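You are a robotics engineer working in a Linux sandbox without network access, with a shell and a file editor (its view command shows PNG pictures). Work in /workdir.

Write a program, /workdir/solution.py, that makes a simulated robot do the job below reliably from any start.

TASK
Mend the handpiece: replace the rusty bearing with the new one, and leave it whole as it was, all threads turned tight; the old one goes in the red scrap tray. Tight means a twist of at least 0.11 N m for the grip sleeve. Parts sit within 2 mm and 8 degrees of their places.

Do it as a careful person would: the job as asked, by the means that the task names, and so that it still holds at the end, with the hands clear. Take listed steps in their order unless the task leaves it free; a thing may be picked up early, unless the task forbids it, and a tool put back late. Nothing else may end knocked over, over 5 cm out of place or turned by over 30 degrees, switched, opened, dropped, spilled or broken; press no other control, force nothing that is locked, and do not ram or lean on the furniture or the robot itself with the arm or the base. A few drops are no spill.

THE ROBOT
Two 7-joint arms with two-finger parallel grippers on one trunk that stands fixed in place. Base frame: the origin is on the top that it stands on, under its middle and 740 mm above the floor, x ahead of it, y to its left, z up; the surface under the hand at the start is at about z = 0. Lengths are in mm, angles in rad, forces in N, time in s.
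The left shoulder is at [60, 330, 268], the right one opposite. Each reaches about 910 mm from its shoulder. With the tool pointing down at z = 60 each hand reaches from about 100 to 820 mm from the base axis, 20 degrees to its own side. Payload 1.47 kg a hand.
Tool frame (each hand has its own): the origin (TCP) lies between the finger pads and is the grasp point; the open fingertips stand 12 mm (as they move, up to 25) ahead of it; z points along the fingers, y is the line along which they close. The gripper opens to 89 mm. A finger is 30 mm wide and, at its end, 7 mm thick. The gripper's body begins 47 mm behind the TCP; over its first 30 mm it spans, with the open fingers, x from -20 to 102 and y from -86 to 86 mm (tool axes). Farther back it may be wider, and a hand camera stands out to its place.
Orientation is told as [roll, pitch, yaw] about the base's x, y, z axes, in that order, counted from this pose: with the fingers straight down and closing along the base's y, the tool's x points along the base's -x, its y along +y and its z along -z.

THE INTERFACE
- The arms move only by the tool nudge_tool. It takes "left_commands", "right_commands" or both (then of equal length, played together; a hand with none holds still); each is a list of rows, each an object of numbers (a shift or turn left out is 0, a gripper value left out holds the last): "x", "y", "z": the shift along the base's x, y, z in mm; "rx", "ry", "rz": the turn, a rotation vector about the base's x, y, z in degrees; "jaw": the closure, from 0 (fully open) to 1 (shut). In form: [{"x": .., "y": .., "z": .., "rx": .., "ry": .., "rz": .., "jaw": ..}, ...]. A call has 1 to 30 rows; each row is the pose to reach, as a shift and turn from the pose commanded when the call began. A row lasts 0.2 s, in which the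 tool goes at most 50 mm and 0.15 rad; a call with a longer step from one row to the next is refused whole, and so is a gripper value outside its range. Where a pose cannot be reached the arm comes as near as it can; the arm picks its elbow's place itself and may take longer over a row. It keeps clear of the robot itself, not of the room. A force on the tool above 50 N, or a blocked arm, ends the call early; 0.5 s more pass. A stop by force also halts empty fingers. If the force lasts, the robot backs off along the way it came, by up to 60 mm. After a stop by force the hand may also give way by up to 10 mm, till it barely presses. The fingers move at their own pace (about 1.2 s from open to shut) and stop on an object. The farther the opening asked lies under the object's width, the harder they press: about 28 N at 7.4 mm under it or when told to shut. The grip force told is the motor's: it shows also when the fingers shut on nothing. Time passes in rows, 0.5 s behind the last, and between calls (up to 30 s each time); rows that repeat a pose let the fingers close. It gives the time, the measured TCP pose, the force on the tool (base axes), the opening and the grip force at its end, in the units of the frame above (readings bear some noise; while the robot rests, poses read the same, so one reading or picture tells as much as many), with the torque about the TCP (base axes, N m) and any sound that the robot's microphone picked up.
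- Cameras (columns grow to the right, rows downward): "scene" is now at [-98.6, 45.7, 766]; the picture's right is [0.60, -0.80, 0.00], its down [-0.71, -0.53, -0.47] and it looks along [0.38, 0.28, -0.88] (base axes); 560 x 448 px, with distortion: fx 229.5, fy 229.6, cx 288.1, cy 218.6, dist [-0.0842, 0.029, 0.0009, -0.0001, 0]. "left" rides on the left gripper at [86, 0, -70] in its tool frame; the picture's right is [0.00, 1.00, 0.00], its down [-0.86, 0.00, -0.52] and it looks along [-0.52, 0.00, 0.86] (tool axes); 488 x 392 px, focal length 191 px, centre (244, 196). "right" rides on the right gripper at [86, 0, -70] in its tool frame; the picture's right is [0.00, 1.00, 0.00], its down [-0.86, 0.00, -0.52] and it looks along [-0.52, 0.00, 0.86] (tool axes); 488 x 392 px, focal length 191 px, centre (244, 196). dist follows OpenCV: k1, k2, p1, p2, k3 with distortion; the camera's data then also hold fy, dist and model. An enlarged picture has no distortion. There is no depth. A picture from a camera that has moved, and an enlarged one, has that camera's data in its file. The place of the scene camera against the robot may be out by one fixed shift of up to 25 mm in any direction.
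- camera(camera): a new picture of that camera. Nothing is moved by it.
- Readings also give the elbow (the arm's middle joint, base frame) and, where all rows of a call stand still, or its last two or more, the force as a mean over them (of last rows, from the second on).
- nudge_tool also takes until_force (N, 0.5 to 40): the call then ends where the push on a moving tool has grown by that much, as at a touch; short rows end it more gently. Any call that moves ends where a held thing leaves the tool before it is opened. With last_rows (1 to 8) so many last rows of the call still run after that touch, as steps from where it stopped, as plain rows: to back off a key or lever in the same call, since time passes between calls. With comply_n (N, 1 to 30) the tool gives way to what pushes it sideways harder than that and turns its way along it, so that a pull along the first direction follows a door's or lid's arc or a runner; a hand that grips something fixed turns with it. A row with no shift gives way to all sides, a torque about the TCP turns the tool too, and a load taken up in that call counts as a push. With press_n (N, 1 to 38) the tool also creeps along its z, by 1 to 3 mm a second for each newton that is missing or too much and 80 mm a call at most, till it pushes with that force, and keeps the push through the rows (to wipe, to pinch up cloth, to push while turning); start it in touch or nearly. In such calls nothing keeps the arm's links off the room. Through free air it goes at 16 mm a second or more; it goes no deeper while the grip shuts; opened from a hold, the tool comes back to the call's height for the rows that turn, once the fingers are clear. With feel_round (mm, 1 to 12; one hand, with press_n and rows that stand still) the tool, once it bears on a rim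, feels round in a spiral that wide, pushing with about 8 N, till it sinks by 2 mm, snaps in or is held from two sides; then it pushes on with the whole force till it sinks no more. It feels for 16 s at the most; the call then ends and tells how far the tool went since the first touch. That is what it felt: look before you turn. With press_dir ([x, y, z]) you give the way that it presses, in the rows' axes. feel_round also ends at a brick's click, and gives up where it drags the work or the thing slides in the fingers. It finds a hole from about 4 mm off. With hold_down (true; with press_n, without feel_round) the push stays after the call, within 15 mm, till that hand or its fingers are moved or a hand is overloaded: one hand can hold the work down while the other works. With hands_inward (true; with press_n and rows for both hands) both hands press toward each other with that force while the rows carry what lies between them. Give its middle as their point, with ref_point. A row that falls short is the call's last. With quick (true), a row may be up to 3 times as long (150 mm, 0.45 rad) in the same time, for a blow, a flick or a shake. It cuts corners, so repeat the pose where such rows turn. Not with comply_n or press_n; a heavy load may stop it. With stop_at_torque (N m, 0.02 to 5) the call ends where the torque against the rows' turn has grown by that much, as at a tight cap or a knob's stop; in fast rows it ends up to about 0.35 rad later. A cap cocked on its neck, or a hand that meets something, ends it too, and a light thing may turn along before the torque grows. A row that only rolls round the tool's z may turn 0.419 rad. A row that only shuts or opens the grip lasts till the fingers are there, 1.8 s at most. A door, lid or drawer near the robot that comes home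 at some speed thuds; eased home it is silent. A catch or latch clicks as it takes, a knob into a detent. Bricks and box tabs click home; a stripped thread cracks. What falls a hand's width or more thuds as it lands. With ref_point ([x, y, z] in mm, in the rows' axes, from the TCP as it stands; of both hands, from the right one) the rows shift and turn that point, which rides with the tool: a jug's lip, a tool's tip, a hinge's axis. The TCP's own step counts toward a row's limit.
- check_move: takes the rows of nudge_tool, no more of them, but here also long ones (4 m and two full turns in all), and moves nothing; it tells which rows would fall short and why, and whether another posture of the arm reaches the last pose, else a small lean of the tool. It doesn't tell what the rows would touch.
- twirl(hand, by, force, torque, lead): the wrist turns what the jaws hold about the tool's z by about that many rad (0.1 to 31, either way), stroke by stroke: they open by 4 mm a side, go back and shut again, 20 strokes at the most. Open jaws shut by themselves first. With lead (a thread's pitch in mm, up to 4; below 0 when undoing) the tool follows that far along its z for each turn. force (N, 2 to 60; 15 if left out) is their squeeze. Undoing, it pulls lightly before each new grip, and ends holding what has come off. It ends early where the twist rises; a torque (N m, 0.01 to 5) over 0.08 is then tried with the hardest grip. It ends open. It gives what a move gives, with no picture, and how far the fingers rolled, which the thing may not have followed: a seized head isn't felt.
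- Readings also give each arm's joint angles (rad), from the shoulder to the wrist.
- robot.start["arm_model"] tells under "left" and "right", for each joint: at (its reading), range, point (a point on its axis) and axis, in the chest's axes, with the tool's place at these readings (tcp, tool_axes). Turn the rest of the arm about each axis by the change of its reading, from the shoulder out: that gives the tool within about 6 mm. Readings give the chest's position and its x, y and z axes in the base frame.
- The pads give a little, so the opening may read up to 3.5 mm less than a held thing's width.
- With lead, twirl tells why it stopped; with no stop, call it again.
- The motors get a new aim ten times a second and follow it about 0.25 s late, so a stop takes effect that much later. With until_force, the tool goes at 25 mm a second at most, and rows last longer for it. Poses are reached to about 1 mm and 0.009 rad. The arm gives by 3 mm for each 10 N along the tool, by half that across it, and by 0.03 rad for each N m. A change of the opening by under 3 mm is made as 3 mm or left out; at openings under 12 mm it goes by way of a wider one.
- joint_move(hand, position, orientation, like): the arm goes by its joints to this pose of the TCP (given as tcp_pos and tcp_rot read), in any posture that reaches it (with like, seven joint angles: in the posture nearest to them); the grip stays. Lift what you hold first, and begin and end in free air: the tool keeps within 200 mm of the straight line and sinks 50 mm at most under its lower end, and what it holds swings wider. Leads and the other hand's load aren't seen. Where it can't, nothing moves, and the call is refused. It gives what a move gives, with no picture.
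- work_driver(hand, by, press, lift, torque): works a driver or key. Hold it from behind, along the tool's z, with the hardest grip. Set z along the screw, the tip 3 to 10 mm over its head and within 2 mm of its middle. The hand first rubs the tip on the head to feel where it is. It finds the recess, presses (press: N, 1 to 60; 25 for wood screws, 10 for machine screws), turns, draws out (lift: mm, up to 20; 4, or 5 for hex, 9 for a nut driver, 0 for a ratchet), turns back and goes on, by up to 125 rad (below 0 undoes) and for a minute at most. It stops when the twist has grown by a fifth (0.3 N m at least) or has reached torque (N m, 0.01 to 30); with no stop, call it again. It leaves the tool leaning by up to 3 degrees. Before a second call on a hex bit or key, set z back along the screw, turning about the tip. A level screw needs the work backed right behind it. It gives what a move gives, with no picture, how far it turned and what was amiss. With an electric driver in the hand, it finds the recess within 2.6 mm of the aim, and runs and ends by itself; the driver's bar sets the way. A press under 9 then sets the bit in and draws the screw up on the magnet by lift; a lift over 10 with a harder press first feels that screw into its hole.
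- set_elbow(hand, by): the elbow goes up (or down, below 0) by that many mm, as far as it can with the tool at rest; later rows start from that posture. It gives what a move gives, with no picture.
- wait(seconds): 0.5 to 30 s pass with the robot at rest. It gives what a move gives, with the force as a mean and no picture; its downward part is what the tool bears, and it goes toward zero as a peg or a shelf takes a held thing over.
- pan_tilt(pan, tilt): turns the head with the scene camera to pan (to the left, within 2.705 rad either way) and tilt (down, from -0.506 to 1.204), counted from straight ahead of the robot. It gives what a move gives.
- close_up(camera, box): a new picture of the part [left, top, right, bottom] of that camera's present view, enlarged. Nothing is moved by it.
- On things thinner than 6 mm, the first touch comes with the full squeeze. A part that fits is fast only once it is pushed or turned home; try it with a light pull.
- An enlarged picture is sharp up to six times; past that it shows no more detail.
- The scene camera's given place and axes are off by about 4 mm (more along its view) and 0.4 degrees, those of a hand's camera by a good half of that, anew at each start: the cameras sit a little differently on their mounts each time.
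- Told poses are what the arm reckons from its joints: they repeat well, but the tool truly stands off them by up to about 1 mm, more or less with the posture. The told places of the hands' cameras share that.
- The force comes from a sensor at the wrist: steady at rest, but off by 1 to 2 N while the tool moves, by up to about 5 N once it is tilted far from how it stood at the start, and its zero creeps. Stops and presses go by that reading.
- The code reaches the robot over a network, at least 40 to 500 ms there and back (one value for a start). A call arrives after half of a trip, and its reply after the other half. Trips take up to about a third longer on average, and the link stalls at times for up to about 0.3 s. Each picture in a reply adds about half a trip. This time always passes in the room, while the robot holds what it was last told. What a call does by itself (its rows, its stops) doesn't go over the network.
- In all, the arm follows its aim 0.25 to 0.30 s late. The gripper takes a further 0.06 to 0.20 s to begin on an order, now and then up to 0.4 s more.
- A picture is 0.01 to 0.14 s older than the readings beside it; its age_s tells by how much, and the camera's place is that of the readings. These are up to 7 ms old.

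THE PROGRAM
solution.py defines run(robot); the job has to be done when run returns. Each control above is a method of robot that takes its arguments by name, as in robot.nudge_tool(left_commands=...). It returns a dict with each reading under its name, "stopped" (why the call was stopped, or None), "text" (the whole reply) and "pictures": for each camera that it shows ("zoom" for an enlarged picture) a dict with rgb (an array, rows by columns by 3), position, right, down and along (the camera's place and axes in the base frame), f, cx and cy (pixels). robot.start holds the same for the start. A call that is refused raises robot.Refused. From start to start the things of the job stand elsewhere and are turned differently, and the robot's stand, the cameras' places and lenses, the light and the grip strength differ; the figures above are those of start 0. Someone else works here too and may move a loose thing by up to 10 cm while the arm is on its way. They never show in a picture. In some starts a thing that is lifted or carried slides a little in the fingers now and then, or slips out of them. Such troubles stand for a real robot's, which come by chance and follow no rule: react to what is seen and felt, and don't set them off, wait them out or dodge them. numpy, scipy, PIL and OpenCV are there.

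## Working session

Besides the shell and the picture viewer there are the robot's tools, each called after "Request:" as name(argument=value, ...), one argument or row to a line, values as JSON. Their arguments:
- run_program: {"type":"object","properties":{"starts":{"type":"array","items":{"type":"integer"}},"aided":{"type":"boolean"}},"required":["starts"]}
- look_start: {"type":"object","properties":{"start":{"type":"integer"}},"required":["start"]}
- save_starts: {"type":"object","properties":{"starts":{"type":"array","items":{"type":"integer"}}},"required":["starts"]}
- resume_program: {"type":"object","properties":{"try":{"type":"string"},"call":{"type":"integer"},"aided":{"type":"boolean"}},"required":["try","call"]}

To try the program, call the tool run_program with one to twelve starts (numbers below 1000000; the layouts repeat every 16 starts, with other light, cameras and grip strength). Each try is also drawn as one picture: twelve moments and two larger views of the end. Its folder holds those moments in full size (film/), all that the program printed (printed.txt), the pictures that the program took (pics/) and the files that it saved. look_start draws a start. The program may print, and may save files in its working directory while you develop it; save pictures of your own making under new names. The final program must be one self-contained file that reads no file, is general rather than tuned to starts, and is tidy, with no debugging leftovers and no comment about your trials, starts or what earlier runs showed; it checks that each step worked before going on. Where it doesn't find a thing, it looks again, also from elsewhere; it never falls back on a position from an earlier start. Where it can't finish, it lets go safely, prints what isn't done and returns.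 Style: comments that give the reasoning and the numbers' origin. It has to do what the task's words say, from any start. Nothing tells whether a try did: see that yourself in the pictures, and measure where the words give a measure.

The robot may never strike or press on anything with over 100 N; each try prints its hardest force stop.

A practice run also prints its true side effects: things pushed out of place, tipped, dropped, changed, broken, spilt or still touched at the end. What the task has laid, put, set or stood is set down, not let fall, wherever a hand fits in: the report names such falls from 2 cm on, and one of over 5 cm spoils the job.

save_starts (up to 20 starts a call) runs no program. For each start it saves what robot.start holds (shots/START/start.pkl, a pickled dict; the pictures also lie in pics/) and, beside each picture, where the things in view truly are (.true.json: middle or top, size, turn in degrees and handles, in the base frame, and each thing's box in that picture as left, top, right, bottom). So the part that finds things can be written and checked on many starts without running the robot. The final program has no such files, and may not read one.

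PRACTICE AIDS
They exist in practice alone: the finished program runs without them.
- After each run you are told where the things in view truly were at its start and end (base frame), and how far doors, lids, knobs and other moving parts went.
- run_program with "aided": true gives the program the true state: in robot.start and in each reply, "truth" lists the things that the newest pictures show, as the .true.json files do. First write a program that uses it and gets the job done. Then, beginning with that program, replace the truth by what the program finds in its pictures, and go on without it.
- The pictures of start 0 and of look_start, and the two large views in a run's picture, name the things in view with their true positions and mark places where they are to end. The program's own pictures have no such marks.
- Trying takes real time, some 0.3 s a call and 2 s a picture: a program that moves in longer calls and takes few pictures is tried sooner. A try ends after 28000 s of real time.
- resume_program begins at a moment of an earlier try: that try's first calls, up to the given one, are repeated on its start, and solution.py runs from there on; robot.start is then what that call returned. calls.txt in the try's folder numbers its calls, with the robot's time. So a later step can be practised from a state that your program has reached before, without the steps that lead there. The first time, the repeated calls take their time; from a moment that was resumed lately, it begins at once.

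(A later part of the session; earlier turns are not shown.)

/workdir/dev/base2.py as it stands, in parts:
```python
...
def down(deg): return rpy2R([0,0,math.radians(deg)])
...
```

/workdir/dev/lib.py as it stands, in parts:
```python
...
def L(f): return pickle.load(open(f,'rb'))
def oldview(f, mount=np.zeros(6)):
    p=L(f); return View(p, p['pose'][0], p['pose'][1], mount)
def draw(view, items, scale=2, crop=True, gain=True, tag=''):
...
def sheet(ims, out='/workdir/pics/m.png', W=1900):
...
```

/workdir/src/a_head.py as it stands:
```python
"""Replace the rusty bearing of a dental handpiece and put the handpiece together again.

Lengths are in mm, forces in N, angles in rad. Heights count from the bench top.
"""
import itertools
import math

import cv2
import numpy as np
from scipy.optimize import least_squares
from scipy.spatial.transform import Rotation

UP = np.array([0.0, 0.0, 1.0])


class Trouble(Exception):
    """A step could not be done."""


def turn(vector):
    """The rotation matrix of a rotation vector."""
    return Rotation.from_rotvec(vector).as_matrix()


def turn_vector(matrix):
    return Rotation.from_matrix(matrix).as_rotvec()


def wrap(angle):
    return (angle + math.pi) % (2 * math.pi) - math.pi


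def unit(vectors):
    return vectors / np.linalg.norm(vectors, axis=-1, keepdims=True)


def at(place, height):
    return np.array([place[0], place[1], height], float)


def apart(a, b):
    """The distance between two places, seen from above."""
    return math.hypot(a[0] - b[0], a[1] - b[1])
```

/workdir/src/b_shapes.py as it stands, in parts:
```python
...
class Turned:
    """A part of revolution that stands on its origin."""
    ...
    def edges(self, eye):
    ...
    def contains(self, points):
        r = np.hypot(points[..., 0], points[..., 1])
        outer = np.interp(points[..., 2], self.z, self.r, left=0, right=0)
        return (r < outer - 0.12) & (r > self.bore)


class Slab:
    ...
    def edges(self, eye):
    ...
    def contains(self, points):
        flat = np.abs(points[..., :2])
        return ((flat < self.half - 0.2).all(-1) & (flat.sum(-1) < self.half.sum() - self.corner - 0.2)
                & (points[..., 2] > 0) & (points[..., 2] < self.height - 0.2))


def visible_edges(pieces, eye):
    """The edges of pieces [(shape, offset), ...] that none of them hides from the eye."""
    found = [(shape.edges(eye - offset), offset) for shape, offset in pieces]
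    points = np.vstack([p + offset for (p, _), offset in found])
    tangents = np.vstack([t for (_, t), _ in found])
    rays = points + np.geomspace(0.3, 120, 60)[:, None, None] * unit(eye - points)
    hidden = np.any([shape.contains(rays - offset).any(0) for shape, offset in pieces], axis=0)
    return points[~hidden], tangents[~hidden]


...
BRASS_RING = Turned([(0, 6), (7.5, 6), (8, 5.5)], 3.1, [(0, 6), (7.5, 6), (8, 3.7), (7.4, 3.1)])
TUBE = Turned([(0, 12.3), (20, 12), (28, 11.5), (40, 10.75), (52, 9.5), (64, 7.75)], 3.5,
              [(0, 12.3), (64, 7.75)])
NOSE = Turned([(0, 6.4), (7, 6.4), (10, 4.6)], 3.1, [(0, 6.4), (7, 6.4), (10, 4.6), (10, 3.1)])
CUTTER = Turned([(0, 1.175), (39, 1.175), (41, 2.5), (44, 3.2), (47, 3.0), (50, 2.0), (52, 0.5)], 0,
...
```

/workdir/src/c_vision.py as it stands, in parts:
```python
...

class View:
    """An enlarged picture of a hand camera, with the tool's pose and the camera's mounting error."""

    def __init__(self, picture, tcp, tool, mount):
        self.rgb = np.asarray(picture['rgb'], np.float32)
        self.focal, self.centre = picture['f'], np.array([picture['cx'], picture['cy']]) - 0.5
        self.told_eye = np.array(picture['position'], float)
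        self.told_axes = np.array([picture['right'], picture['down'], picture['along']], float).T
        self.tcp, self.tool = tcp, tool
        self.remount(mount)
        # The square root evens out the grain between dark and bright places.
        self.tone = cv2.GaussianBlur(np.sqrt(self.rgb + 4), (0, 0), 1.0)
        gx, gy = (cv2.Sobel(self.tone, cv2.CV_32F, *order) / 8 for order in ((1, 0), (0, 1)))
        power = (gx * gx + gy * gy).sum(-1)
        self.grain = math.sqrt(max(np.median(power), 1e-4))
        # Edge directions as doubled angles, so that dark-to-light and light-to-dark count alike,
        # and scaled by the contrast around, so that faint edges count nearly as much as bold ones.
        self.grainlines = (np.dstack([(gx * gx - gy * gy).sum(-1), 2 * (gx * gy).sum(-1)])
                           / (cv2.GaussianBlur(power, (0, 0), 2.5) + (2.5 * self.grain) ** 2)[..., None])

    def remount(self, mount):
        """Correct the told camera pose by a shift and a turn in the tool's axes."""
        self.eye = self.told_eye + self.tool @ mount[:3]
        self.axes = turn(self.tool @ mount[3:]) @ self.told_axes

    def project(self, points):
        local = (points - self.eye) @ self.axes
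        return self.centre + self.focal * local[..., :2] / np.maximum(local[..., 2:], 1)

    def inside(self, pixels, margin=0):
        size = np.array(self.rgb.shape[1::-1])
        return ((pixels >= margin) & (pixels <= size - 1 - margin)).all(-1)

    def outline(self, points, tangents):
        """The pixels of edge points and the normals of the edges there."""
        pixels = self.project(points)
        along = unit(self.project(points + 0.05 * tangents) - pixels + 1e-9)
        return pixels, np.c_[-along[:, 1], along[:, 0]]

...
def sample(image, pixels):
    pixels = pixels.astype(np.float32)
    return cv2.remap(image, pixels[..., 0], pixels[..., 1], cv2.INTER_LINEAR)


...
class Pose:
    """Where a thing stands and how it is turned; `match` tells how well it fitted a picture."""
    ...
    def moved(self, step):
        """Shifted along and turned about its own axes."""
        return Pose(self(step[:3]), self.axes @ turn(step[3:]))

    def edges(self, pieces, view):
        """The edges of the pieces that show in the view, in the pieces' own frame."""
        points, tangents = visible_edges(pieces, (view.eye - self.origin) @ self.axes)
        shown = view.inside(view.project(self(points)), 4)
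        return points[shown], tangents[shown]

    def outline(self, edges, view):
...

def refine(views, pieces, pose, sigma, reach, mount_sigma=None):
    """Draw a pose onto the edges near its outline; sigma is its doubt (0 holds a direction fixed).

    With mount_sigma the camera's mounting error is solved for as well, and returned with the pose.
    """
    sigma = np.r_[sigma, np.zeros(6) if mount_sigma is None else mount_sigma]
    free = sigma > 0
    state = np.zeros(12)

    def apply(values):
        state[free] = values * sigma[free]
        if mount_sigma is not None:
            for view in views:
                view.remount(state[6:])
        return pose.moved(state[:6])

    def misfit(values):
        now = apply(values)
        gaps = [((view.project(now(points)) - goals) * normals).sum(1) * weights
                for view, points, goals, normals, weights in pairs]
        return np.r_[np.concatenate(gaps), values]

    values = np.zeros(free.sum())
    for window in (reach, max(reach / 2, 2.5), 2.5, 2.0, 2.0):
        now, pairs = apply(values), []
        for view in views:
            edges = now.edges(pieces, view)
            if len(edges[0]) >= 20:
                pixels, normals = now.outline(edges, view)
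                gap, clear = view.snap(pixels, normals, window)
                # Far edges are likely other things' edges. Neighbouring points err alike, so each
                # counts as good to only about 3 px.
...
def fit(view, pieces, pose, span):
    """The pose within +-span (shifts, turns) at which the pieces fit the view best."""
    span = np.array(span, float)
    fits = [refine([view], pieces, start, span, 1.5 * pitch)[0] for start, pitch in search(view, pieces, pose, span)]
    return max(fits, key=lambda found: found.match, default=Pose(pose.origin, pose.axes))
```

View /workdir/pics/m.png

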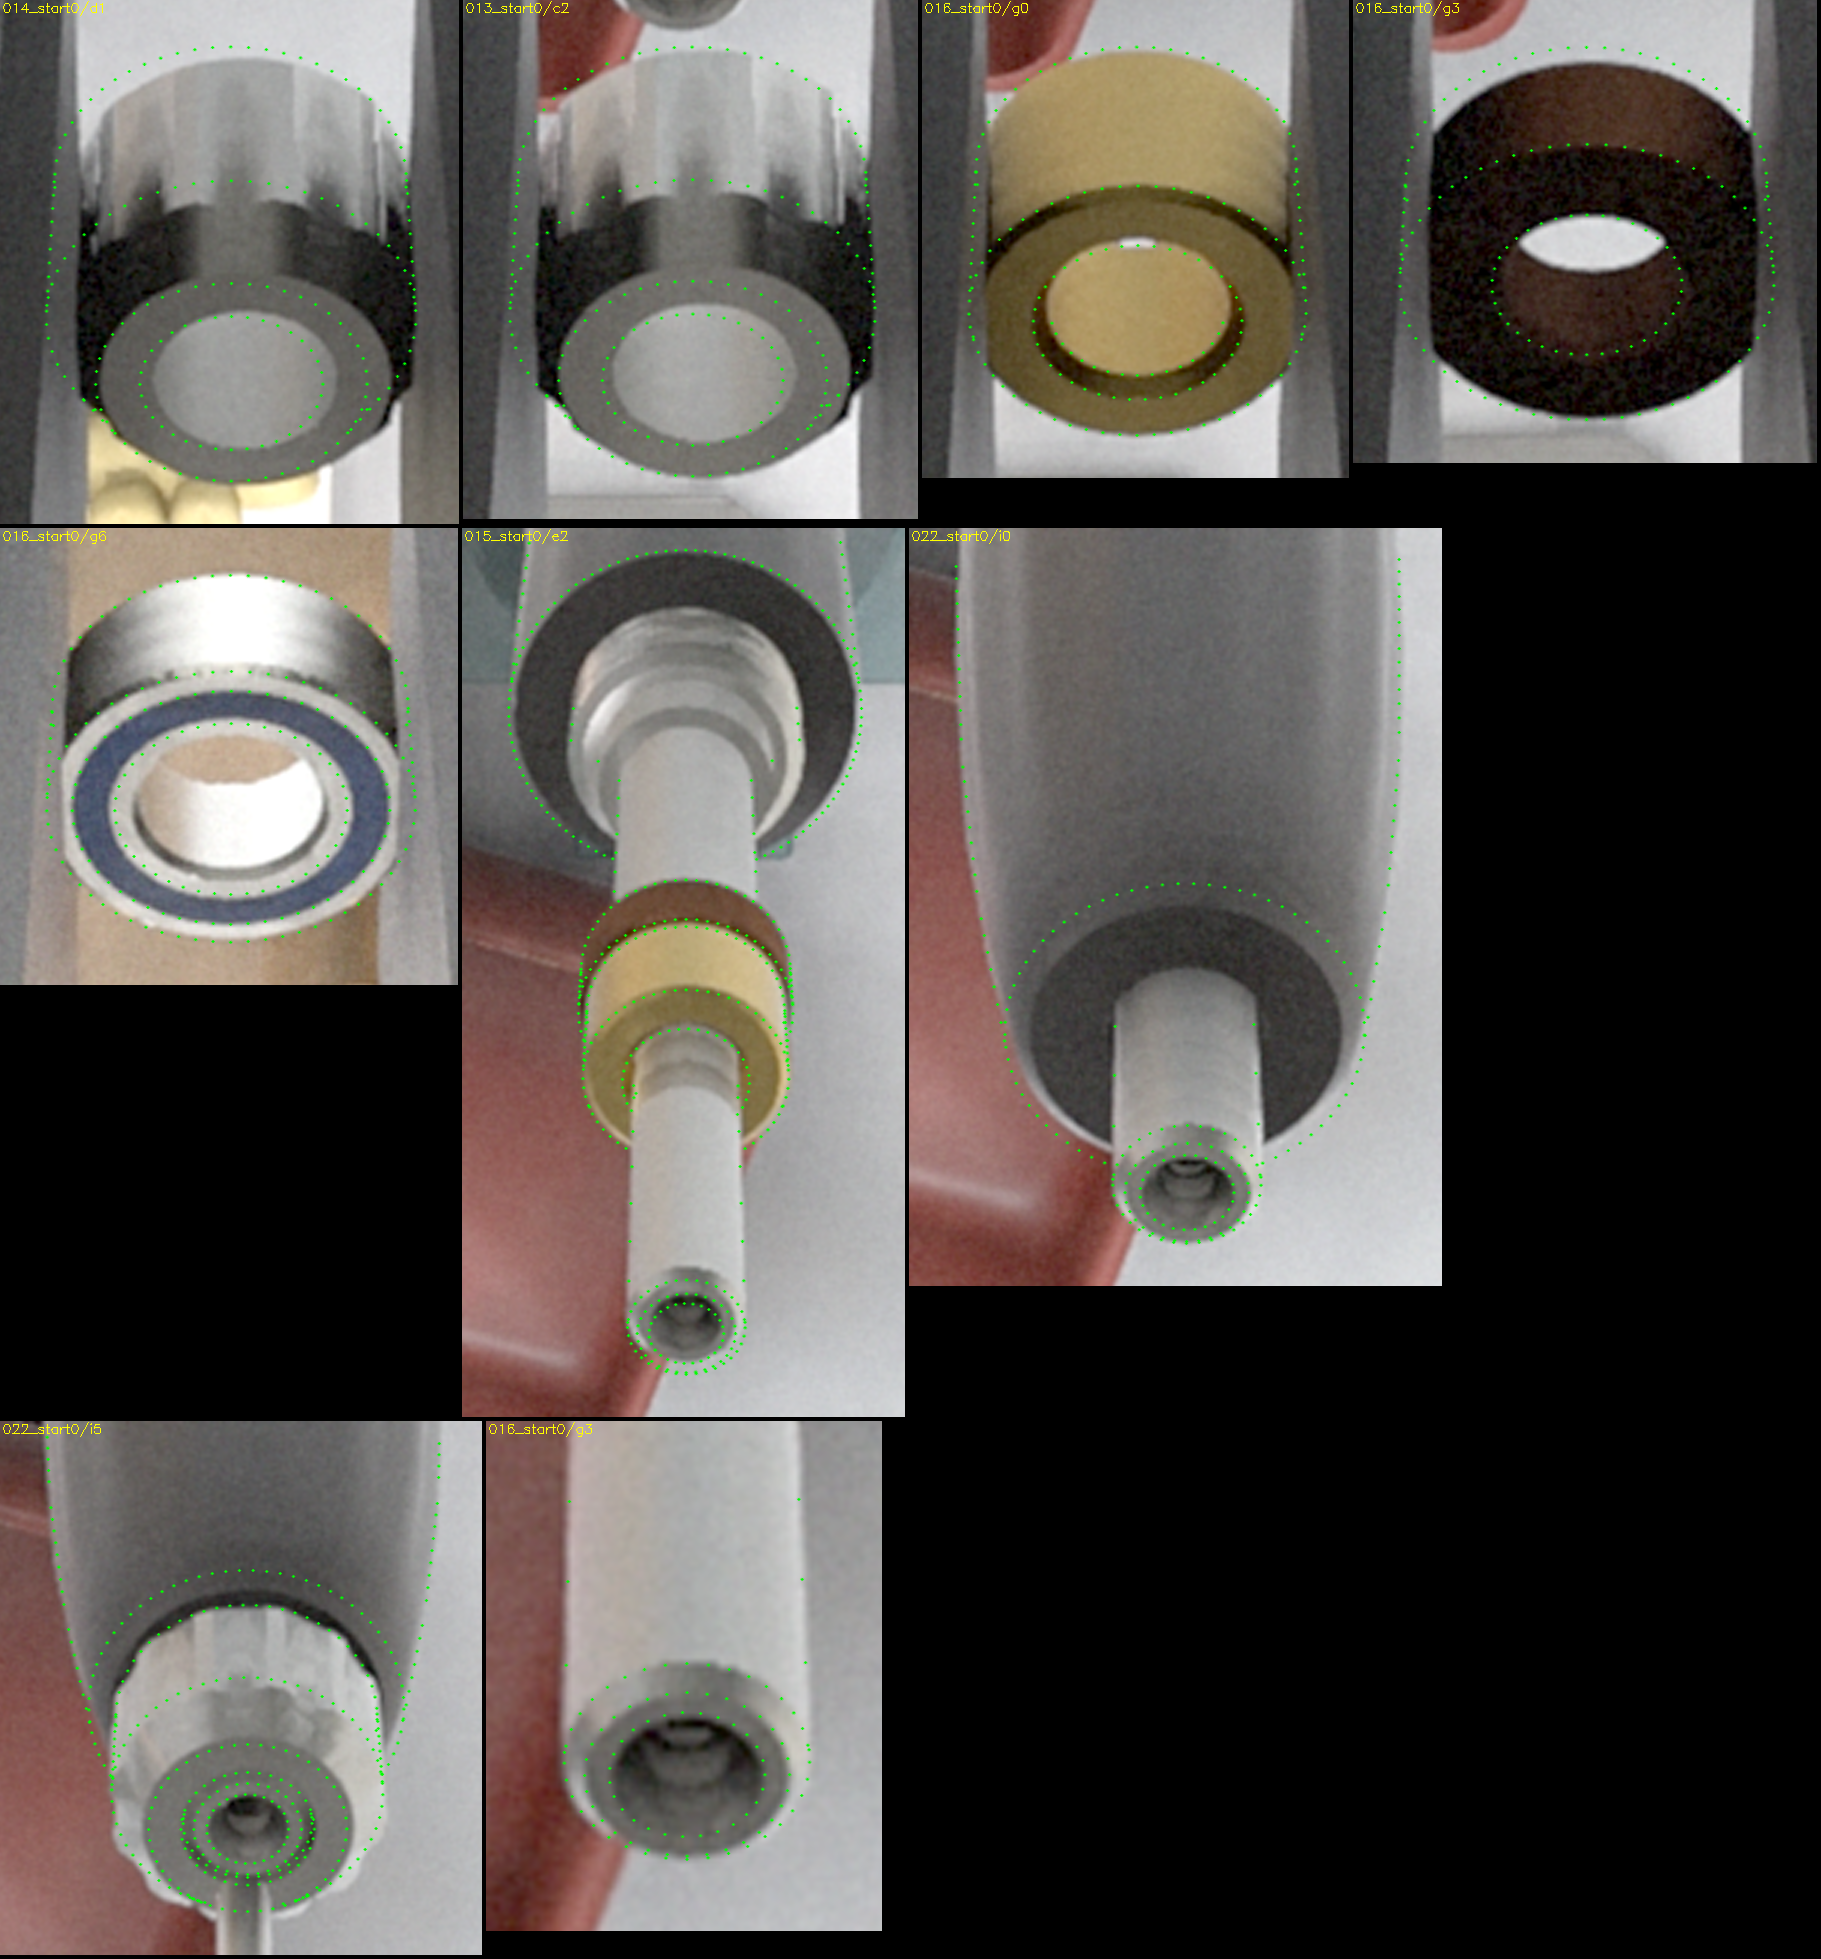

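```bash
cd /workdir && ./py - <<'E'
import re
s=open('src/b_shapes.py').read()
old=s[s.index('def visible_edges'):s.index('MOTOR =')]
s=s.replace(old,'')
s=s.replace("(52, 9.5), (64, 7.75)], 3.5,\n              [(0, 12.3), (64, 7.75)])","(52, 9.5), (64, 7.0)], 3.2,\n              [(0, 12.3), (64, 7.0)])")
s=s.replace("NOSE = Turned([(0, 6.4), (7, 6.4), (10, 4.6)], 3.1, [(0, 6.4), (7, 6.4), (10, 4.6), (10, 3.1)])","NOSE = Turned([(0, 6.4), (6.3, 6.4), (10, 4.8)], 3.1, [(0, 6.4), (6.3, 6.4), (10, 4.8), (10, 3.1)])")
open('src/b_shapes.py','w').write(s)
s=open('src/c_vision.py').read()
s=s.replace('''        points, tangents = visible_edges(pieces, (view.eye - self.origin) @ self.axes)
        shown = view.inside(view.project(self(points)), 4)
        return points[shown], tangents[shown]
''','''        eye = (view.eye - self.origin) @ self.axes
        found = [(shape.edges(eye - offset), offset) for shape, offset in pieces]
        points = np.vstack([p + offset for (p, _), offset in found])
        tangents = np.vstack([t for (_, t), _ in found])
        rays = points + np.geomspace(0.3, 300, 110)[:, None, None] * unit(eye - points)
        hidden = [shape.contains(rays - offset) for shape, offset in pieces] + [view.in_fingers(self(rays))]
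        shown = ~np.any(hidden, axis=(0, 1)) & view.inside(view.project(self(points)), 4)
        return points[shown], tangents[shown]
''')
s=s.replace("def __init__(self, picture, tcp, tool, mount):","def __init__(self, picture, tcp, tool, opening, mount):").replace("self.tcp, self.tool = tcp, tool","self.tcp, self.tool, self.opening = tcp, tool, opening")
s=s.replace('''    def outline(self, points, tangents):
        """The pixels''','''    def in_fingers(self, points):
        """Whether points lie in the fingers (30 wide, 9 thick at the tip, thicker behind) or their pads."""
        x, y, z = np.moveaxis((points - self.tcp) @ self.tool, -1, 0)
        side = np.abs(y) - self.opening / 2
        return (np.abs(x) < 15) & (z < FINGERTIP) & (side > -0.4) & (side < 9 + 0.5 * (FINGERTIP - z))

    def outline(self, points, tangents):
        """The pixels''')
open('src/c_vision.py','w').write(s)
s=open('src/a_head.py').read()
s=s.replace("UP = np.array([0.0, 0.0, 1.0])\n","UP = np.array([0.0, 0.0, 1.0])\nFINGERTIP = 25.0    # the fingertips stand this far ahead of the TCP at openings up to 26 mm\n")
open('src/a_head.py','w').write(s)
s=open('dev/lib.py').read()
s=s.replace("p['pose'][1], mount)","p['pose'][1], p['w'], mount)")
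open('dev/lib.py','w').write(s)
E
cat > src/d_plan.py <<'E'
class Plan:
    """A view laid out flat as a plan of the bench, 2 mm a cell, in colours relative to the bench's grey."""

    CELL = 2.0
    # Hue (the angle in the plane of log R/G and log B/G), least strength of colour, length, width.
    LOOKS = {'holder': (math.radians(180), 0.10, 60, 60),
             'board': (math.radians(-52), 0.25, 84, 76),
             'tray': (math.radians(0), 0.45, 90, 70)}

    def __init__(self, view, centre, half, height=8):
        ticks = np.arange(-half, half + 1, self.CELL)
        self.places = np.dstack(np.meshgrid(centre[0] + ticks, centre[1] + ticks, indexing='ij'))
        pixels = view.project(np.dstack([self.places, np.full(self.places.shape[:2], height)]))
        self.seen = view.inside(pixels)
        logs = np.log(cv2.GaussianBlur(sample(view.rgb, pixels), (0, 0), 1.0) + 4)
        self.light = logs.mean(-1)
        # The bench is the brightest large thing in view, so the brighter cells give its grey.
        bright = self.seen & (self.light >= np.percentile(self.light[self.seen], 55))
        colour = logs[..., [0, 2]] - logs[..., 1:2]
        colour -= np.median(colour[bright], axis=0)
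        self.light -= np.median(self.light[bright])
        self.hue, self.strength = np.arctan2(colour[..., 1], colour[..., 0]), np.linalg.norm(colour, axis=-1)

    def find(self, name):
        """The best place for a rectangle of the thing's colour and size with other colours around it."""
        hue, strength, length, width = self.LOOKS[name]
        like = (np.exp(-(wrap(self.hue - hue) / 0.35) ** 2) * np.minimum(self.strength / strength, 1) ** 2
                * self.seen * (self.light > -2.2)).astype(np.float32)
        x, y = np.meshgrid(*[np.arange(-36, 37) * self.CELL] * 2, indexing='ij')
        best = Pose(np.zeros(3), match=-1.0)
        for yaw in np.radians(np.arange(0, 180, 7.5)):
            c, s = math.cos(yaw), math.sin(yaw)
            outside = np.maximum(np.abs(c * x + s * y) - length / 2, np.abs(c * y - s * x) - width / 2)
            body, rim = outside < 0, (outside > 2) & (outside < 14)
            score = cv2.filter2D(like, -1, body / body.sum() - rim / rim.sum(), borderType=cv2.BORDER_CONSTANT)
            cell = np.unravel_index(score.argmax(), score.shape)
            if score[cell] > best.match:
                best = Pose(at(self.places[cell], 0), turn(yaw * UP), float(score[cell]))
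        return best

    def bare(self):
        """The cells that show bare bench: grey, not black and without edges. Shadows here are soft."""
        slope = np.hypot(*np.gradient(cv2.GaussianBlur(self.light, (0, 0), 1.0))) / self.CELL
        return self.seen & (self.strength < 0.09) & (self.light > -1.4) & (slope < 0.02)


E
cat > src/e_arm.py <<'E'
# ------------------------------------------------------------------------------------------------
# Moving: one arm, with its hand and its camera.
# ------------------------------------------------------------------------------------------------

TOOL_DOWN = np.diag([-1.0, 1.0, -1.0])    # the tool's axes at roll, pitch and yaw 0
FULL_OPENING = 88.7


def facing(bearing):
    """The tool's axes with the fingers straight down and the camera's side toward a bearing."""
    return turn((bearing - math.pi) * UP) @ TOOL_DOWN


class Arm:
    def __init__(self, robot, side):
        self.robot, self.side = robot, side
        self.sign = 1 if side == 'left' else -1
        self.shoulder = np.array(robot.start['arm_model'][side]['point'][0]) + robot.start['chest position']
        self.mount = np.zeros(6)    # the camera's mounting error: shift and turn in the tool's axes
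        self.read(robot.start)
        self.forget_aim()

    def read(self, reply):
        self.reply = reply
        self.tcp = np.array(reply[self.side + '_tcp_pos'], float)
        self.tool = Rotation.from_euler('xyz', reply[self.side + '_tcp_rot']).as_matrix() @ TOOL_DOWN
        self.force = np.array(reply[self.side + '_force'], float)
        self.opening = reply[self.side + '_opening']
        return reply

    def forget_aim(self):
        """Rows count from the commanded pose, which is not told; start again from the reading."""
        self.aim, self.aim_tool, self.trust = self.tcp.copy(), self.tool.copy(), 1

    def do(self, control, **arguments):
        """Call one of the robot's own routines for this hand."""
        reply = self.read(getattr(self.robot, control)(hand=self.side, **arguments))
        self.forget_aim()
        return reply

    def play(self, poses, opening=None, loaded=False, **options):
        """Go through poses [(place, axes), ...], one a row. Returns whether the last was reached."""
        rows = []
        for place, tool in poses:
            numbers = np.r_[place - self.aim, np.degrees(turn_vector(tool @ self.aim_tool.T))]
            rows.append(dict(zip(('x', 'y', 'z', 'rx', 'ry', 'rz'), numbers.tolist())))
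            if opening is not None:
                rows[-1]['jaw'] = min(max(1 - opening / FULL_OPENING, 0.0), 1.0)
        reply = self.read(self.robot.nudge_tool(**{self.side + '_commands': rows}, **options))
        if reply['stopped'] or 'out of reach' in reply['text'] or 'press_n' in options:
            self.forget_aim()
            return False
        self.aim, self.aim_tool = np.array(poses[-1][0], float), poses[-1][1]
        if not loaded:
            # The joints land up to 0.4 mm off their aim, differently each time: average that out.
            self.trust = min(self.trust + 1, 5)
            self.aim += (self.tcp - self.aim) / self.trust
            self.aim_tool = turn(turn_vector(self.tool @ self.aim_tool.T) / self.trust) @ self.aim_tool
        return True

    def move(self, place, tool=None, step=30.0, rest=0, **options):
        """Go straight to a pose, `step` mm a row, and stay for `rest` rows. Returns whether it got there."""
        tool = self.aim_tool if tool is None else tool
        while True:
            shift, twist = place - self.aim, turn_vector(tool @ self.aim_tool.T)
            count = math.ceil(max(np.linalg.norm(shift) / step, np.linalg.norm(twist) / 0.14, 1))
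            shares = np.arange(1, min(count, 30 - rest) + 1) / count
            poses = [(self.aim + share * shift, turn(share * twist) @ self.aim_tool) for share in shares]
            reached = self.play(poses + poses[-1:] * rest, **options)
            if not reached or len(poses) == count:
                return reached

    def polar(self, place):
        """The azimuth and the distance of a place from the shoulder."""
        return math.atan2(place[1] - self.shoulder[1], place[0] - self.shoulder[0]), apart(place, self.shoulder)

    def bearing(self):
        return math.atan2(self.aim_tool[1, 0], self.aim_tool[0, 0])

    def swing(self, place, bearing, **options):
        """Go to an upright pose on an arc about the shoulder. So the hand never nears the arm's own
        base, and the wrist never rolls through its end stop, where the camera faces the shoulder."""
        def state(point, toward):
            azimuth, distance = self.polar(point)
            return np.array([azimuth, distance, point[2], wrap(toward - azimuth)])

        start, end = state(self.aim, self.bearing()), state(place, bearing)
        change = end - start
        length = np.linalg.norm([change[0] * max(start[1], end[1]), change[1], change[2]])
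        count = math.ceil(max(length / 35, abs(change[0] + change[3]) / 0.13, 1))
        poses = []
        for share in np.arange(1, count + 1) / count:
            azimuth, distance, height, roll = start + share * change
            flat = self.shoulder[:2] + distance * np.array([math.cos(azimuth), math.sin(azimuth)])
            poses.append((at(flat, height), facing(azimuth + roll)))
        return all(self.play(poses[k:k + 30], **options) for k in range(0, count, 30))

    def jump(self, place, bearing, lean=0.0):
        """Go by the joints to a pose high up, into the plain posture with the elbow on top."""
        azimuth = self.polar(place)[0]
        tool = facing(bearing) @ turn([0, lean, 0])
        self.do('joint_move', position=[float(v) for v in place],
                orientation=Rotation.from_matrix(tool @ TOOL_DOWN).as_euler('xyz').tolist(),
                like=[-self.sign * azimuth, 0, 0, 1.5, 0, 1.6, self.sign * wrap(bearing - azimuth)])

    def fingers(self, opening):
        self.play([(self.aim, self.aim_tool)], opening, loaded=True)

    def look(self, point=None, radius=None):
        """A picture of what lies within a radius of a point, or of all that the camera sees."""
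        picture = self.robot.start['pictures'][self.side]
        size = np.array(np.shape(picture['rgb'])[1::-1], float)
        low, high = np.zeros(2), size
        if point is not None:
            # The camera rides at (86, 0, -70) and leans by 31 degrees toward the fingers.
            x, y, z = (point - self.tcp) @ self.tool - [86, 0, -70] - self.mount[:3]
            depth = max(0.856 * z - 0.517 * x, 20)
            middle = size / 2 + picture['f'] * np.array([y, -0.856 * x - 0.517 * z]) / depth
            half = size * np.clip(picture['f'] * radius / depth / size[1], 1 / 12, 1 / 2)
            low = np.clip(middle - half, 0, size - 2 * half)
            high = low + 2 * half
        reply = self.read(self.robot.close_up(camera=self.side, box=np.r_[low, np.minimum(high, size)].tolist()))
        return View(reply['pictures']['zoom'], self.tcp, self.tool, self.opening, self.mount)


E
cat > dev/footer.py <<'E'

# ---- development hooks ----
import pickle as _pk, time as _tm
_n = [0]
_log = open('log.txt', 'w')
def LOG(*a):
    _log.write(' '.join(str(np.round(x, 2).tolist()) if isinstance(x, (np.ndarray, float, np.floating)) else str(x) for x in a) + '\n'); _log.flush()
_vinit = View.__init__
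def _vi(self, picture, tcp, tool, opening, mount):
    _vinit(self, picture, tcp, tool, opening, mount)
    _n[0] += 1; self.id = _n[0]
    d = {k: picture[k] for k in ('position', 'right', 'down', 'along', 'f', 'cx', 'cy')}
    d.update(png=cv2.imencode('.png', np.asarray(picture['rgb'], np.uint8))[1], pose=(tcp, tool), w=opening, mount=mount.copy())
    _pk.dump(d, open('v%03d.pkl' % _n[0], 'wb'))
    LOG('view', _n[0], tcp)
View.__init__ = _vi
_read = Arm.read
def _rd(self, reply):
    _read(self, reply)
    txt = [l for l in reply.get('text', '').split('\n') if l.strip() and 'joints allow' not in l and 'force on the tool changed' not in l and not l.startswith(('time_s', 'left_', 'right_', 'chest', 'head pan'))]
    if not reply.get('pictures'):
        LOG('  %s t%.0f' % (self.side[0], reply['time_s']), self.tcp, 'b%.0f' % math.degrees(math.atan2(self.tool[1, 0], self.tool[0, 0])), 'tilt', (1000*self.tool[:2, 2]).round(), 'F', self.force, 'w', self.opening, ' | '.join(txt)[:400])
    return reply
Arm.read = _rd
E
cat > dev/build.sh <<'E'
#!/bin/sh
# build.sh [extra files]: solution.py = src + dev hooks + extra
cd /workdir; cat src/[a-y]_*.py dev/footer.py "$@" > solution.py
E
chmod +x dev/build.sh
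cat >> dev/lib.py <<'E'
def LV(run, n, mount=None):
    p=L('/workdir/runs/%s/v%03d.pkl'%(run,n)); p['rgb']=cv2.imdecode(p['png'],1)
    return View(p,p['pose'][0],p['pose'][1],p['w'],p['mount'] if mount is None else mount)
E
cat > /tmp/a.py <<'E'
from lib import *
H={4:(215,422),9:(165,172),10:(265,222),13:(265,222)}
ims=[]
for s in (0,1,3,4,7,9,10,11):
  for n in ('sl','sr'):
    v=oldview(f'runs/023_start{s}/{n}.pkl'); t=time.time()
    P=Plan(v,(250,200),450); o=[]
    for k in P.LOOKS:
        r=P.find(k); o.append('%s %s %.0f %.2f'%(k,r.origin[:2],math.degrees(turn_vector(r.axes)[2]),r.match))
    print(s,n,' | '.join(o),round(time.time()-t,2))
    if (n=='sl')==(s==4): ims.append(np.dstack([P.bare()*255]*3).astype(np.uint8)[::-1,::-1].copy())
sheet(ims)
E
./py /tmp/a.py
```

```text
0 sl holder [264. 172.] 0 0.74 | board [176. 214.] 90 0.80 | tray [214.  82.] 82 0.73 0.69
0 sr holder [554.  12.] 60 0.43 | board [178. 218.] 90 0.71 | tray [226.  88.] 165 0.78 0.67
1 sl holder [264. 174.] 0 0.71 | board [220. 264.] 68 0.55 | tray [184. 146.] 0 0.86 0.68
1 sr holder [552.  10.] 0 0.43 | board [220. 264.] 68 0.72 | tray [186. 152.] 0 0.82 0.66
3 sl holder [256. 172.] 0 0.74 | board [304. 258.] 127 0.56 | tray [188. 100.] 45 0.84 0.66
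3 sr holder [554.  10.] 53 0.50 | board [310. 260.] 127 0.76 | tray [196. 106.] 45 0.84 0.68
4 sl holder [608. 618.] 0 0.48 | board [308. 464.] 75 0.58 | tray [ 98. 596.] 0 0.87 0.68
4 sr holder [214. 412.] 0 0.76 | board [310. 456.] 75 0.85 | tray [130. 598.] 135 0.46 0.67
7 sl holder [266. 180.] 0 0.77 | board [410. 174.] 150 0.71 | tray [234.  78.] 0 0.64 0.68
7 sr holder [568.  12.] 0 0.48 | board [404. 162.] 53 0.78 | tray [234.  80.] 7 0.73 0.68
9 sl holder [166. 174.] 0 0.73 | board [ 72. 178.] 90 0.88 | tray [224.  88.] 38 0.85 0.67
9 sr holder [164. 172.] 0 0.48 | board [ 70. 182.] 90 0.86 | tray [222.  96.] 38 0.73 0.67
10 sl holder [266. 220.] 0 0.75 | board [340. 352.] 90 0.46 | tray [180. 196.] 15 0.78 0.67
10 sr holder [264. 218.] 0 0.58 | board [338. 356.] 90 0.89 | tray [180. 206.] 15 0.84 0.67
11 sl holder [262. 176.] 0 0.79 | board [344. 210.] 120 0.65 | tray [224.  76.] 135 0.74 0.68
11 sr holder [552.  12.] 0 0.52 | board [348. 208.] 120 0.71 | tray [230.  80.] 142 0.72 0.67
```

View /workdir/pics/m.png

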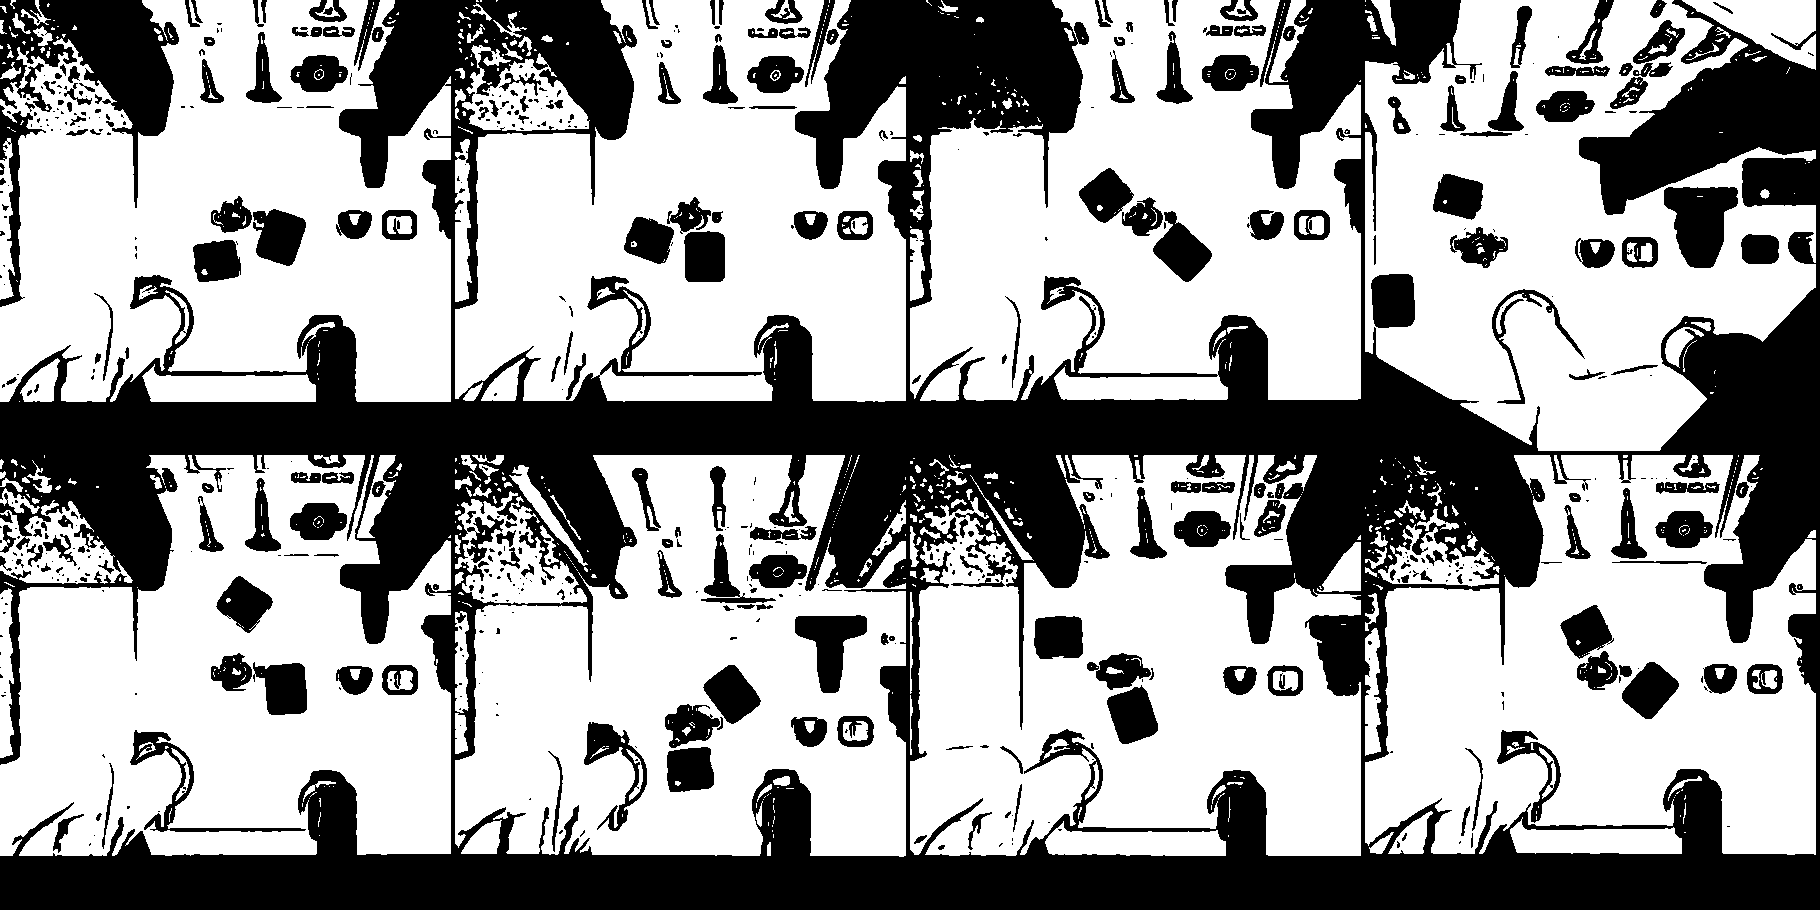

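```bash
cd /workdir && ./py - <<'E'
s=open('src/d_plan.py').read()
s=s.replace('''    def find(self, name):
        """The best place for a rectangle of the thing's colour and size with other colours around it."""''','''    def find(self, name, count=1):
        """The best places for a rectangle of the thing's colour and size with other colours around it."""''')
old=s[s.index("        best = Pose(np.zeros(3), match=-1.0)"):s.index("    def bare(self)")]
s=s.replace(old,'''        yaws, scores = np.radians(np.arange(0, 180, 7.5)), []
        for c, s in zip(np.cos(yaws), np.sin(yaws)):
            outside = np.maximum(np.abs(c * x + s * y) - length / 2, np.abs(c * y - s * x) - width / 2)
            body, rim = outside < 0, (outside > 2) & (outside < 14)
            scores.append(cv2.filter2D(like, -1, body / body.sum() - rim / rim.sum(), borderType=cv2.BORDER_CONSTANT))
        score, yaw, found = np.max(scores, axis=0), yaws[np.argmax(scores, axis=0)], []
        for _ in range(count):
            cell = np.unravel_index(score.argmax(), score.shape)
            found.append(Pose(at(self.places[cell], 0), turn(yaw[cell] * UP), float(score[cell])))
            score[np.linalg.norm(self.places - self.places[cell], axis=-1) < length] = -1
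        return found

''')
s=s.replace('''        self.hue, self.strength = np.arctan2(colour[..., 1], colour[..., 0]), np.linalg.norm(colour, axis=-1)
''','''        self.hue, self.strength = np.arctan2(colour[..., 1], colour[..., 0]), np.linalg.norm(colour, axis=-1)
        self.tint = np.linalg.norm(cv2.GaussianBlur(colour, (0, 0), 2.5), axis=-1)
''')
s=s.replace("return self.seen & (self.strength < 0.09) & (self.light > -1.4) & (slope < 0.02)","return self.seen & (self.tint < 0.05) & (self.light > -1.4) & (slope < 0.018)")
open('src/d_plan.py','w').write(s)
E
cat > src/f_job.py <<'E'
# ------------------------------------------------------------------------------------------------
# The job.
# ------------------------------------------------------------------------------------------------

class Part:
    def __init__(self, name, shape, seat, lead, width):
        self.name, self.shape = name, shape
        self.seat = seat      # the height of its foot on the handpiece
        self.lead = lead      # how far its foot stands ahead of the TCP when it is held
        self.width = width    # the opening that the fingers read on it


# Each lead keeps the pads on the part alone and the fingertips off what lies under it.
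BUR = Part('bur', CUTTER, 143, 60, 5.0)
CAP = Part('dust cap', NOSE, 151, 25.5, 12.6)
SLEEVE = Part('grip sleeve', TUBE, 86, 36, 23.2)
COLLAR = Part('collar', BRASS_RING, 129, 26.5, 11.5)
OLD = Part('rusty bearing', RUSTY_RING, 124, 22, 12.5)
NEW = Part('new bearing', SEALED_RING, 124, 22, 12.7)

SPINDLE_TOP = 161.0
BEARING_PEG, SPARE_PEG, BUR_BLOCK = np.array([[-22.0, -16, 0], [22, -16, 0], [0, 20, 0]])   # on the board
PEG_SHOULDER, BLOCK_TOP, BLOCK_FLOOR, TRAY_FLOOR = 18.0, 26.0, 10.0, 4.0
BOARD = [(PLATE, np.zeros(3)), (BLOCK, BUR_BLOCK), (FUNNEL, BUR_BLOCK), (PEG, SPARE_PEG), (PEG, BEARING_PEG)]
UPRIGHT = np.diag([1.0, -1.0, -1.0])    # from the tool's axes to those of a part held upright
TRAVEL = 238.0    # TCP height: the fingertips clear the bur, and a held bur the spindle, by 17 mm

# The hand as boxes in the tool's frame: x from, x to, half width, and how far above the TCP it begins.
HAND = [(-15, 15, 30, -FINGERTIP), (-15, 15, 42, -5), (-12, 12, 68, 8), (-40, 40, 53, 47), (0, 113, 20, 60)]


def alone(shape):
    return [(shape, np.zeros(3))]


class Job:
    def __init__(self, robot):
        self.robot = robot
        self.arms = [Arm(robot, 'left'), Arm(robot, 'right')]
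        self.arm = None                 # the arm at work; the other one waits out of the way
        self.axis = None                # where the handpiece stands
        self.axis_for = {}              # the same as each arm reckons it, once its camera is measured
        self.board = self.tray = self.plan = None
        self.mounted = [OLD, COLLAR, SLEEVE, CAP, BUR]
        self.parked = {}                # part: (place, bearing of the hand that set it down)
        self.held = None
        self.in_hand = None             # the held part's pose in the tool's frame

    # ---- arms and room ----

    def rest(self, arm):
        """Put an arm high up at its own side."""
        azimuth = arm.sign * math.radians(80)
        arm.jump(at(arm.shoulder + 380 * np.array([math.cos(azimuth), math.sin(azimuth), 0]), 450), azimuth)

    def rise(self, height=TRAVEL):
        if self.arm.aim[2] < height - 1:
            self.arm.move(at(self.arm.aim, height))

    def use(self, arm, place, lean=0.0, bearing=None):
        """Bring an arm high over a place, after sending the other away."""
        if self.arm:
            self.rise()
            azimuth, distance = self.arm.polar(self.arm.aim)
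            inward = self.arm.shoulder + min(distance, 560) * np.array([math.cos(azimuth), math.sin(azimuth), 0])
            self.arm.move(at(inward, 400))
        if arm is not self.arm:
            self.rest(self.arms[1 - self.arms.index(arm)])
        self.arm = arm
        arm.jump(at(place, 400), arm.polar(place)[0] if bearing is None else bearing, lean)

    def strain(self, arm, place):
        """How far a place lies outside the ring in which the arm works with its fingers down."""
        distance = arm.polar(place)[1]
        nearest = np.interp(place[2], [30, 120], [195, 160])
        return max(nearest - distance, distance - 680, 0)

    def choose_arm(self, *places):
        """Work with an arm that reaches the places: the nearer one, which is stiffer and lands better."""
        arm = min(self.arms, key=lambda a: (sum(self.strain(a, p) for p in places), a.polar(self.axis)[1]))
        if arm is not self.arm:
            self.use(arm, self.axis)
        if arm not in self.axis_for:
            self.measure_camera()
        return arm

    def obstacles(self, place):
        """What stands about, as upright cylinders (place, radius, height), save what is at the place."""
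        things = [(self.axis, 48, 12), (self.axis, 22, 55), (self.axis, 13, 150), (self.axis, 7, 195),
                  (np.zeros(2), 60, 900)] + [(arm.shoulder, 65, 900) for arm in self.arms]
        things += [(spot, part.shape.radius, spot[2] + part.shape.height) for part, (spot, _) in self.parked.items()]
        things += [(self.board(BUR_BLOCK), 14, BLOCK_TOP)]
        return [thing for thing in things if apart(thing[0], place) > 12]

    def room(self, place, bearing):
        """The least gap between the hand, with its TCP at a place, and the things around."""
        gaps, tool = [], facing(bearing)
        for centre, radius, height in self.obstacles(place):
            x, y, _ = (at(centre, place[2]) - place) @ tool
            gaps += [math.hypot(max(back - x, x - front, 0), max(abs(y) - side, 0)) - radius
                     for back, front, side, above in HAND if place[2] + above < height + 8]
        return min(gaps)

    def best_bearing(self, place, liked=None):
        """The hand's bearing with most room at a place; beyond 30 mm of room, the one nearest to `liked`."""
        azimuth = self.arm.polar(place)[0]
        liked = 0 if liked is None else wrap(liked - azimuth)
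        rolls = np.r_[np.clip(liked, -2.3, 2.3), np.linspace(-2.3, 2.3, 47)]
        return azimuth + max(rolls, key=lambda r: min(self.room(place, azimuth + r), 30) - 2 * abs(r - liked))

    def travel(self, place, bearing):
        """Go over everything to above a place."""
        self.rise()
        if not self.arm.swing(at(place, TRAVEL), bearing):
            raise Trouble('the arm did not get to %s' % np.round(place[:2]))

    # ---- finding things ----

    def handpiece(self):
        return ([(MOTOR, np.zeros(3)), (SPINDLE, np.zeros(3))]
                + [(part.shape, part.seat * UP) for part in self.mounted])

    def survey(self):
        """Look over the bench from one place after another till all three things are found."""
        left, right = self.arms
        for arm, place, bearing in ((right, (300, 100), 180), (left, (330, 420), 150), (left, (260, 130), -140),
                                    (right, (330, -150), 140), (right, (330, -420), -150), (left, (200, 600), 170)):
            # Leaning by 0.35 rad, the camera looks almost straight down.
            self.use(arm, place, 0.35, math.radians(bearing))
            plan = Plan(arm.look(), place, 400)
            # A leaflet shows the holder too, so a teal patch counts only if a handpiece stands on it.
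            for patch in plan.find('holder', 3) if self.axis is None else []:
                if patch.match > 0.15:
                    found = fit(arm.look(at(patch.origin, 110), 110), self.handpiece(), Pose(patch.origin), [16, 16, 0, 0, 0, 0])
                    LOG('holder', patch.origin, patch.match, found.origin, found.match)
                    if found.match > 0.3:
                        self.axis = found.origin
                        break
            for name in ('board', 'tray'):
                found, known = plan.find(name)[0], getattr(self, name)
                LOG(name, found.origin, found.match)
                if found.match > 0.55 and (known is None or found.match > known.match):
                    setattr(self, name, found)
            if self.axis is not None and apart(self.axis, place) < 220 and self.plan is None:
                self.plan = plan
            if self.axis is not None and self.board and self.tray and self.plan:
                self.board = self.fit_board(self.board)
                return
        raise Trouble('the handpiece, the parts board and the scrap tray were not all found')

    def fit_board(self, rough):
        """The board's exact pose. Its outline is nearly square, so all four quarter turns are tried."""
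        view = self.arm.look(at(rough.origin, 10), 70)
        pieces = BOARD + ([] if NEW in self.mounted else [(SEALED_RING, BEARING_PEG + PEG_SHOULDER * UP)])
        fits = [fit(view, pieces, rough.moved(np.r_[0, 0, 0, k * math.pi / 2 * UP]), [10, 10, 0, 0, 0, 0.2]) for k in range(4)]
        LOG('board fits', np.array([f.match for f in fits]))
        return max(fits, key=lambda found: found.match)

    def measure_camera(self):
        """Find the camera's mounting error and the handpiece's axis together, from views all round.

        Rolling the wrist swings the error about while the handpiece stays, which tells them apart.
        """
        arm, views = self.arm, []
        azimuth = arm.polar(self.axis)[0]
        arm.swing(at(self.axis, 260), azimuth - 2.0)
        arm.fingers(70)
        pose = fit(arm.look(at(self.axis, 130), 60), self.handpiece(), Pose(self.axis), [12, 12, 0, 0, 0, 0])
        LOG('first', pose.origin, pose.match)
        if pose.match < 0.25:
            raise Trouble('the handpiece is not where it was seen')
        for roll, height in ((-2.0, 205), (-1.0, 245), (0.0, 205), (1.0, 245), (2.0, 205)):
            arm.swing(at(pose.origin, height), azimuth + roll)
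            views.append(arm.look(at(pose.origin, 155), 30))
        # Each view's own fit gives a start; the mounting error makes them differ by a few mm.
        fits = [fit(view, self.handpiece(), pose, [6, 6, 0, 0, 0, 0]) for view in views]
        LOG('fits', np.array([np.r_[f.origin[:2], f.match] for f in fits]))

        def scatter(values):
            for view in views:
                view.remount(np.r_[values[2:], 0, 0, 0])
            return np.r_[np.concatenate([view.project(at(values, SPINDLE_TOP)) - pixel
                                         for view, pixel in zip(views, pixels)]), values[2:] / 2]

        pixels = [view.project(found(SPINDLE_TOP * UP)) for view, found in zip(views, fits)]
        rough = least_squares(scatter, np.r_[pose.origin[:2], 0, 0, 0], loss='soft_l1').x
        pose, arm.mount = refine(views, self.handpiece(), Pose(at(rough, 0)), [1, 1, 0.5, 0.002, 0.002, 0], 5,
                                 np.r_[rough[2:], 0, 0, 0])
        LOG('mount', rough, pose.origin, 1000 * pose.axes[:2, 2], pose.match, arm.mount[:3], 1000 * arm.mount[3:])
        if pose.match < 0.3:
            raise Trouble('the camera could not be measured against the handpiece')
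        self.axis_for[arm] = pose
        self.axis = at(pose(SPINDLE_TOP * UP), 0)


E
./py - <<'E'
s=open('/workdir/src/c_vision.py').read()
s=s.replace("def refine(views, pieces, pose, sigma, reach, mount_sigma=None):","def refine(views, pieces, pose, sigma, reach, mount=None):")
s=s.replace("With mount_sigma the camera's mounting error is solved for as well, and returned with the pose.","Given a guess at the camera's mounting error, that is solved for too and returned with the pose.")
s=s.replace("    sigma = np.r_[sigma, np.zeros(6) if mount_sigma is None else mount_sigma]\n","    sigma = np.r_[sigma, MOUNT_DOUBT * (mount is not None)]\n")
s=s.replace("        if mount_sigma is not None:\n            for view in views:\n                view.remount(state[6:])","        if mount is not None:\n            for view in views:\n                view.remount(state[6:])")
s=s.replace("    values = np.zeros(free.sum())\n","    values = np.r_[np.zeros(6), np.zeros(6) if mount is None else mount / MOUNT_DOUBT][free]\n")
s=s.replace("class View:","MOUNT_DOUBT = np.array([1.5] * 3 + [0.003] * 3)    # a hand camera sits about 2 mm and 0.25 degrees off\n\n\nclass View:")
open('/workdir/src/c_vision.py','w').write(s)
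E
cat > /tmp/run1.py <<'E'
def run(robot):
    j = Job(robot)
    j.survey()
    LOG('board', j.board.origin, math.degrees(turn_vector(j.board.axes)[2]))
    j.choose_arm(at(j.axis, 120))
    a = j.arm
    for off in (BEARING_PEG, BUR_BLOCK):
        P = j.board(off)
        if j.strain(a, at(P, 40)) > 0: continue
        b = j.best_bearing(at(P, 40)); LOG('room', j.room(at(P, 40), b))
        j.travel(P, b); a.fingers(30)
        j.board = j.fit_board(j.board); P = j.board(off)
        a.move(at(P, 100)); a.look(at(j.board.origin, 10), 55); a.move(at(P, 70)); a.look(at(P, 20), 20)
    j.rise()
E
dev/build.sh /tmp/run1.py
```

```text
(no output)
```

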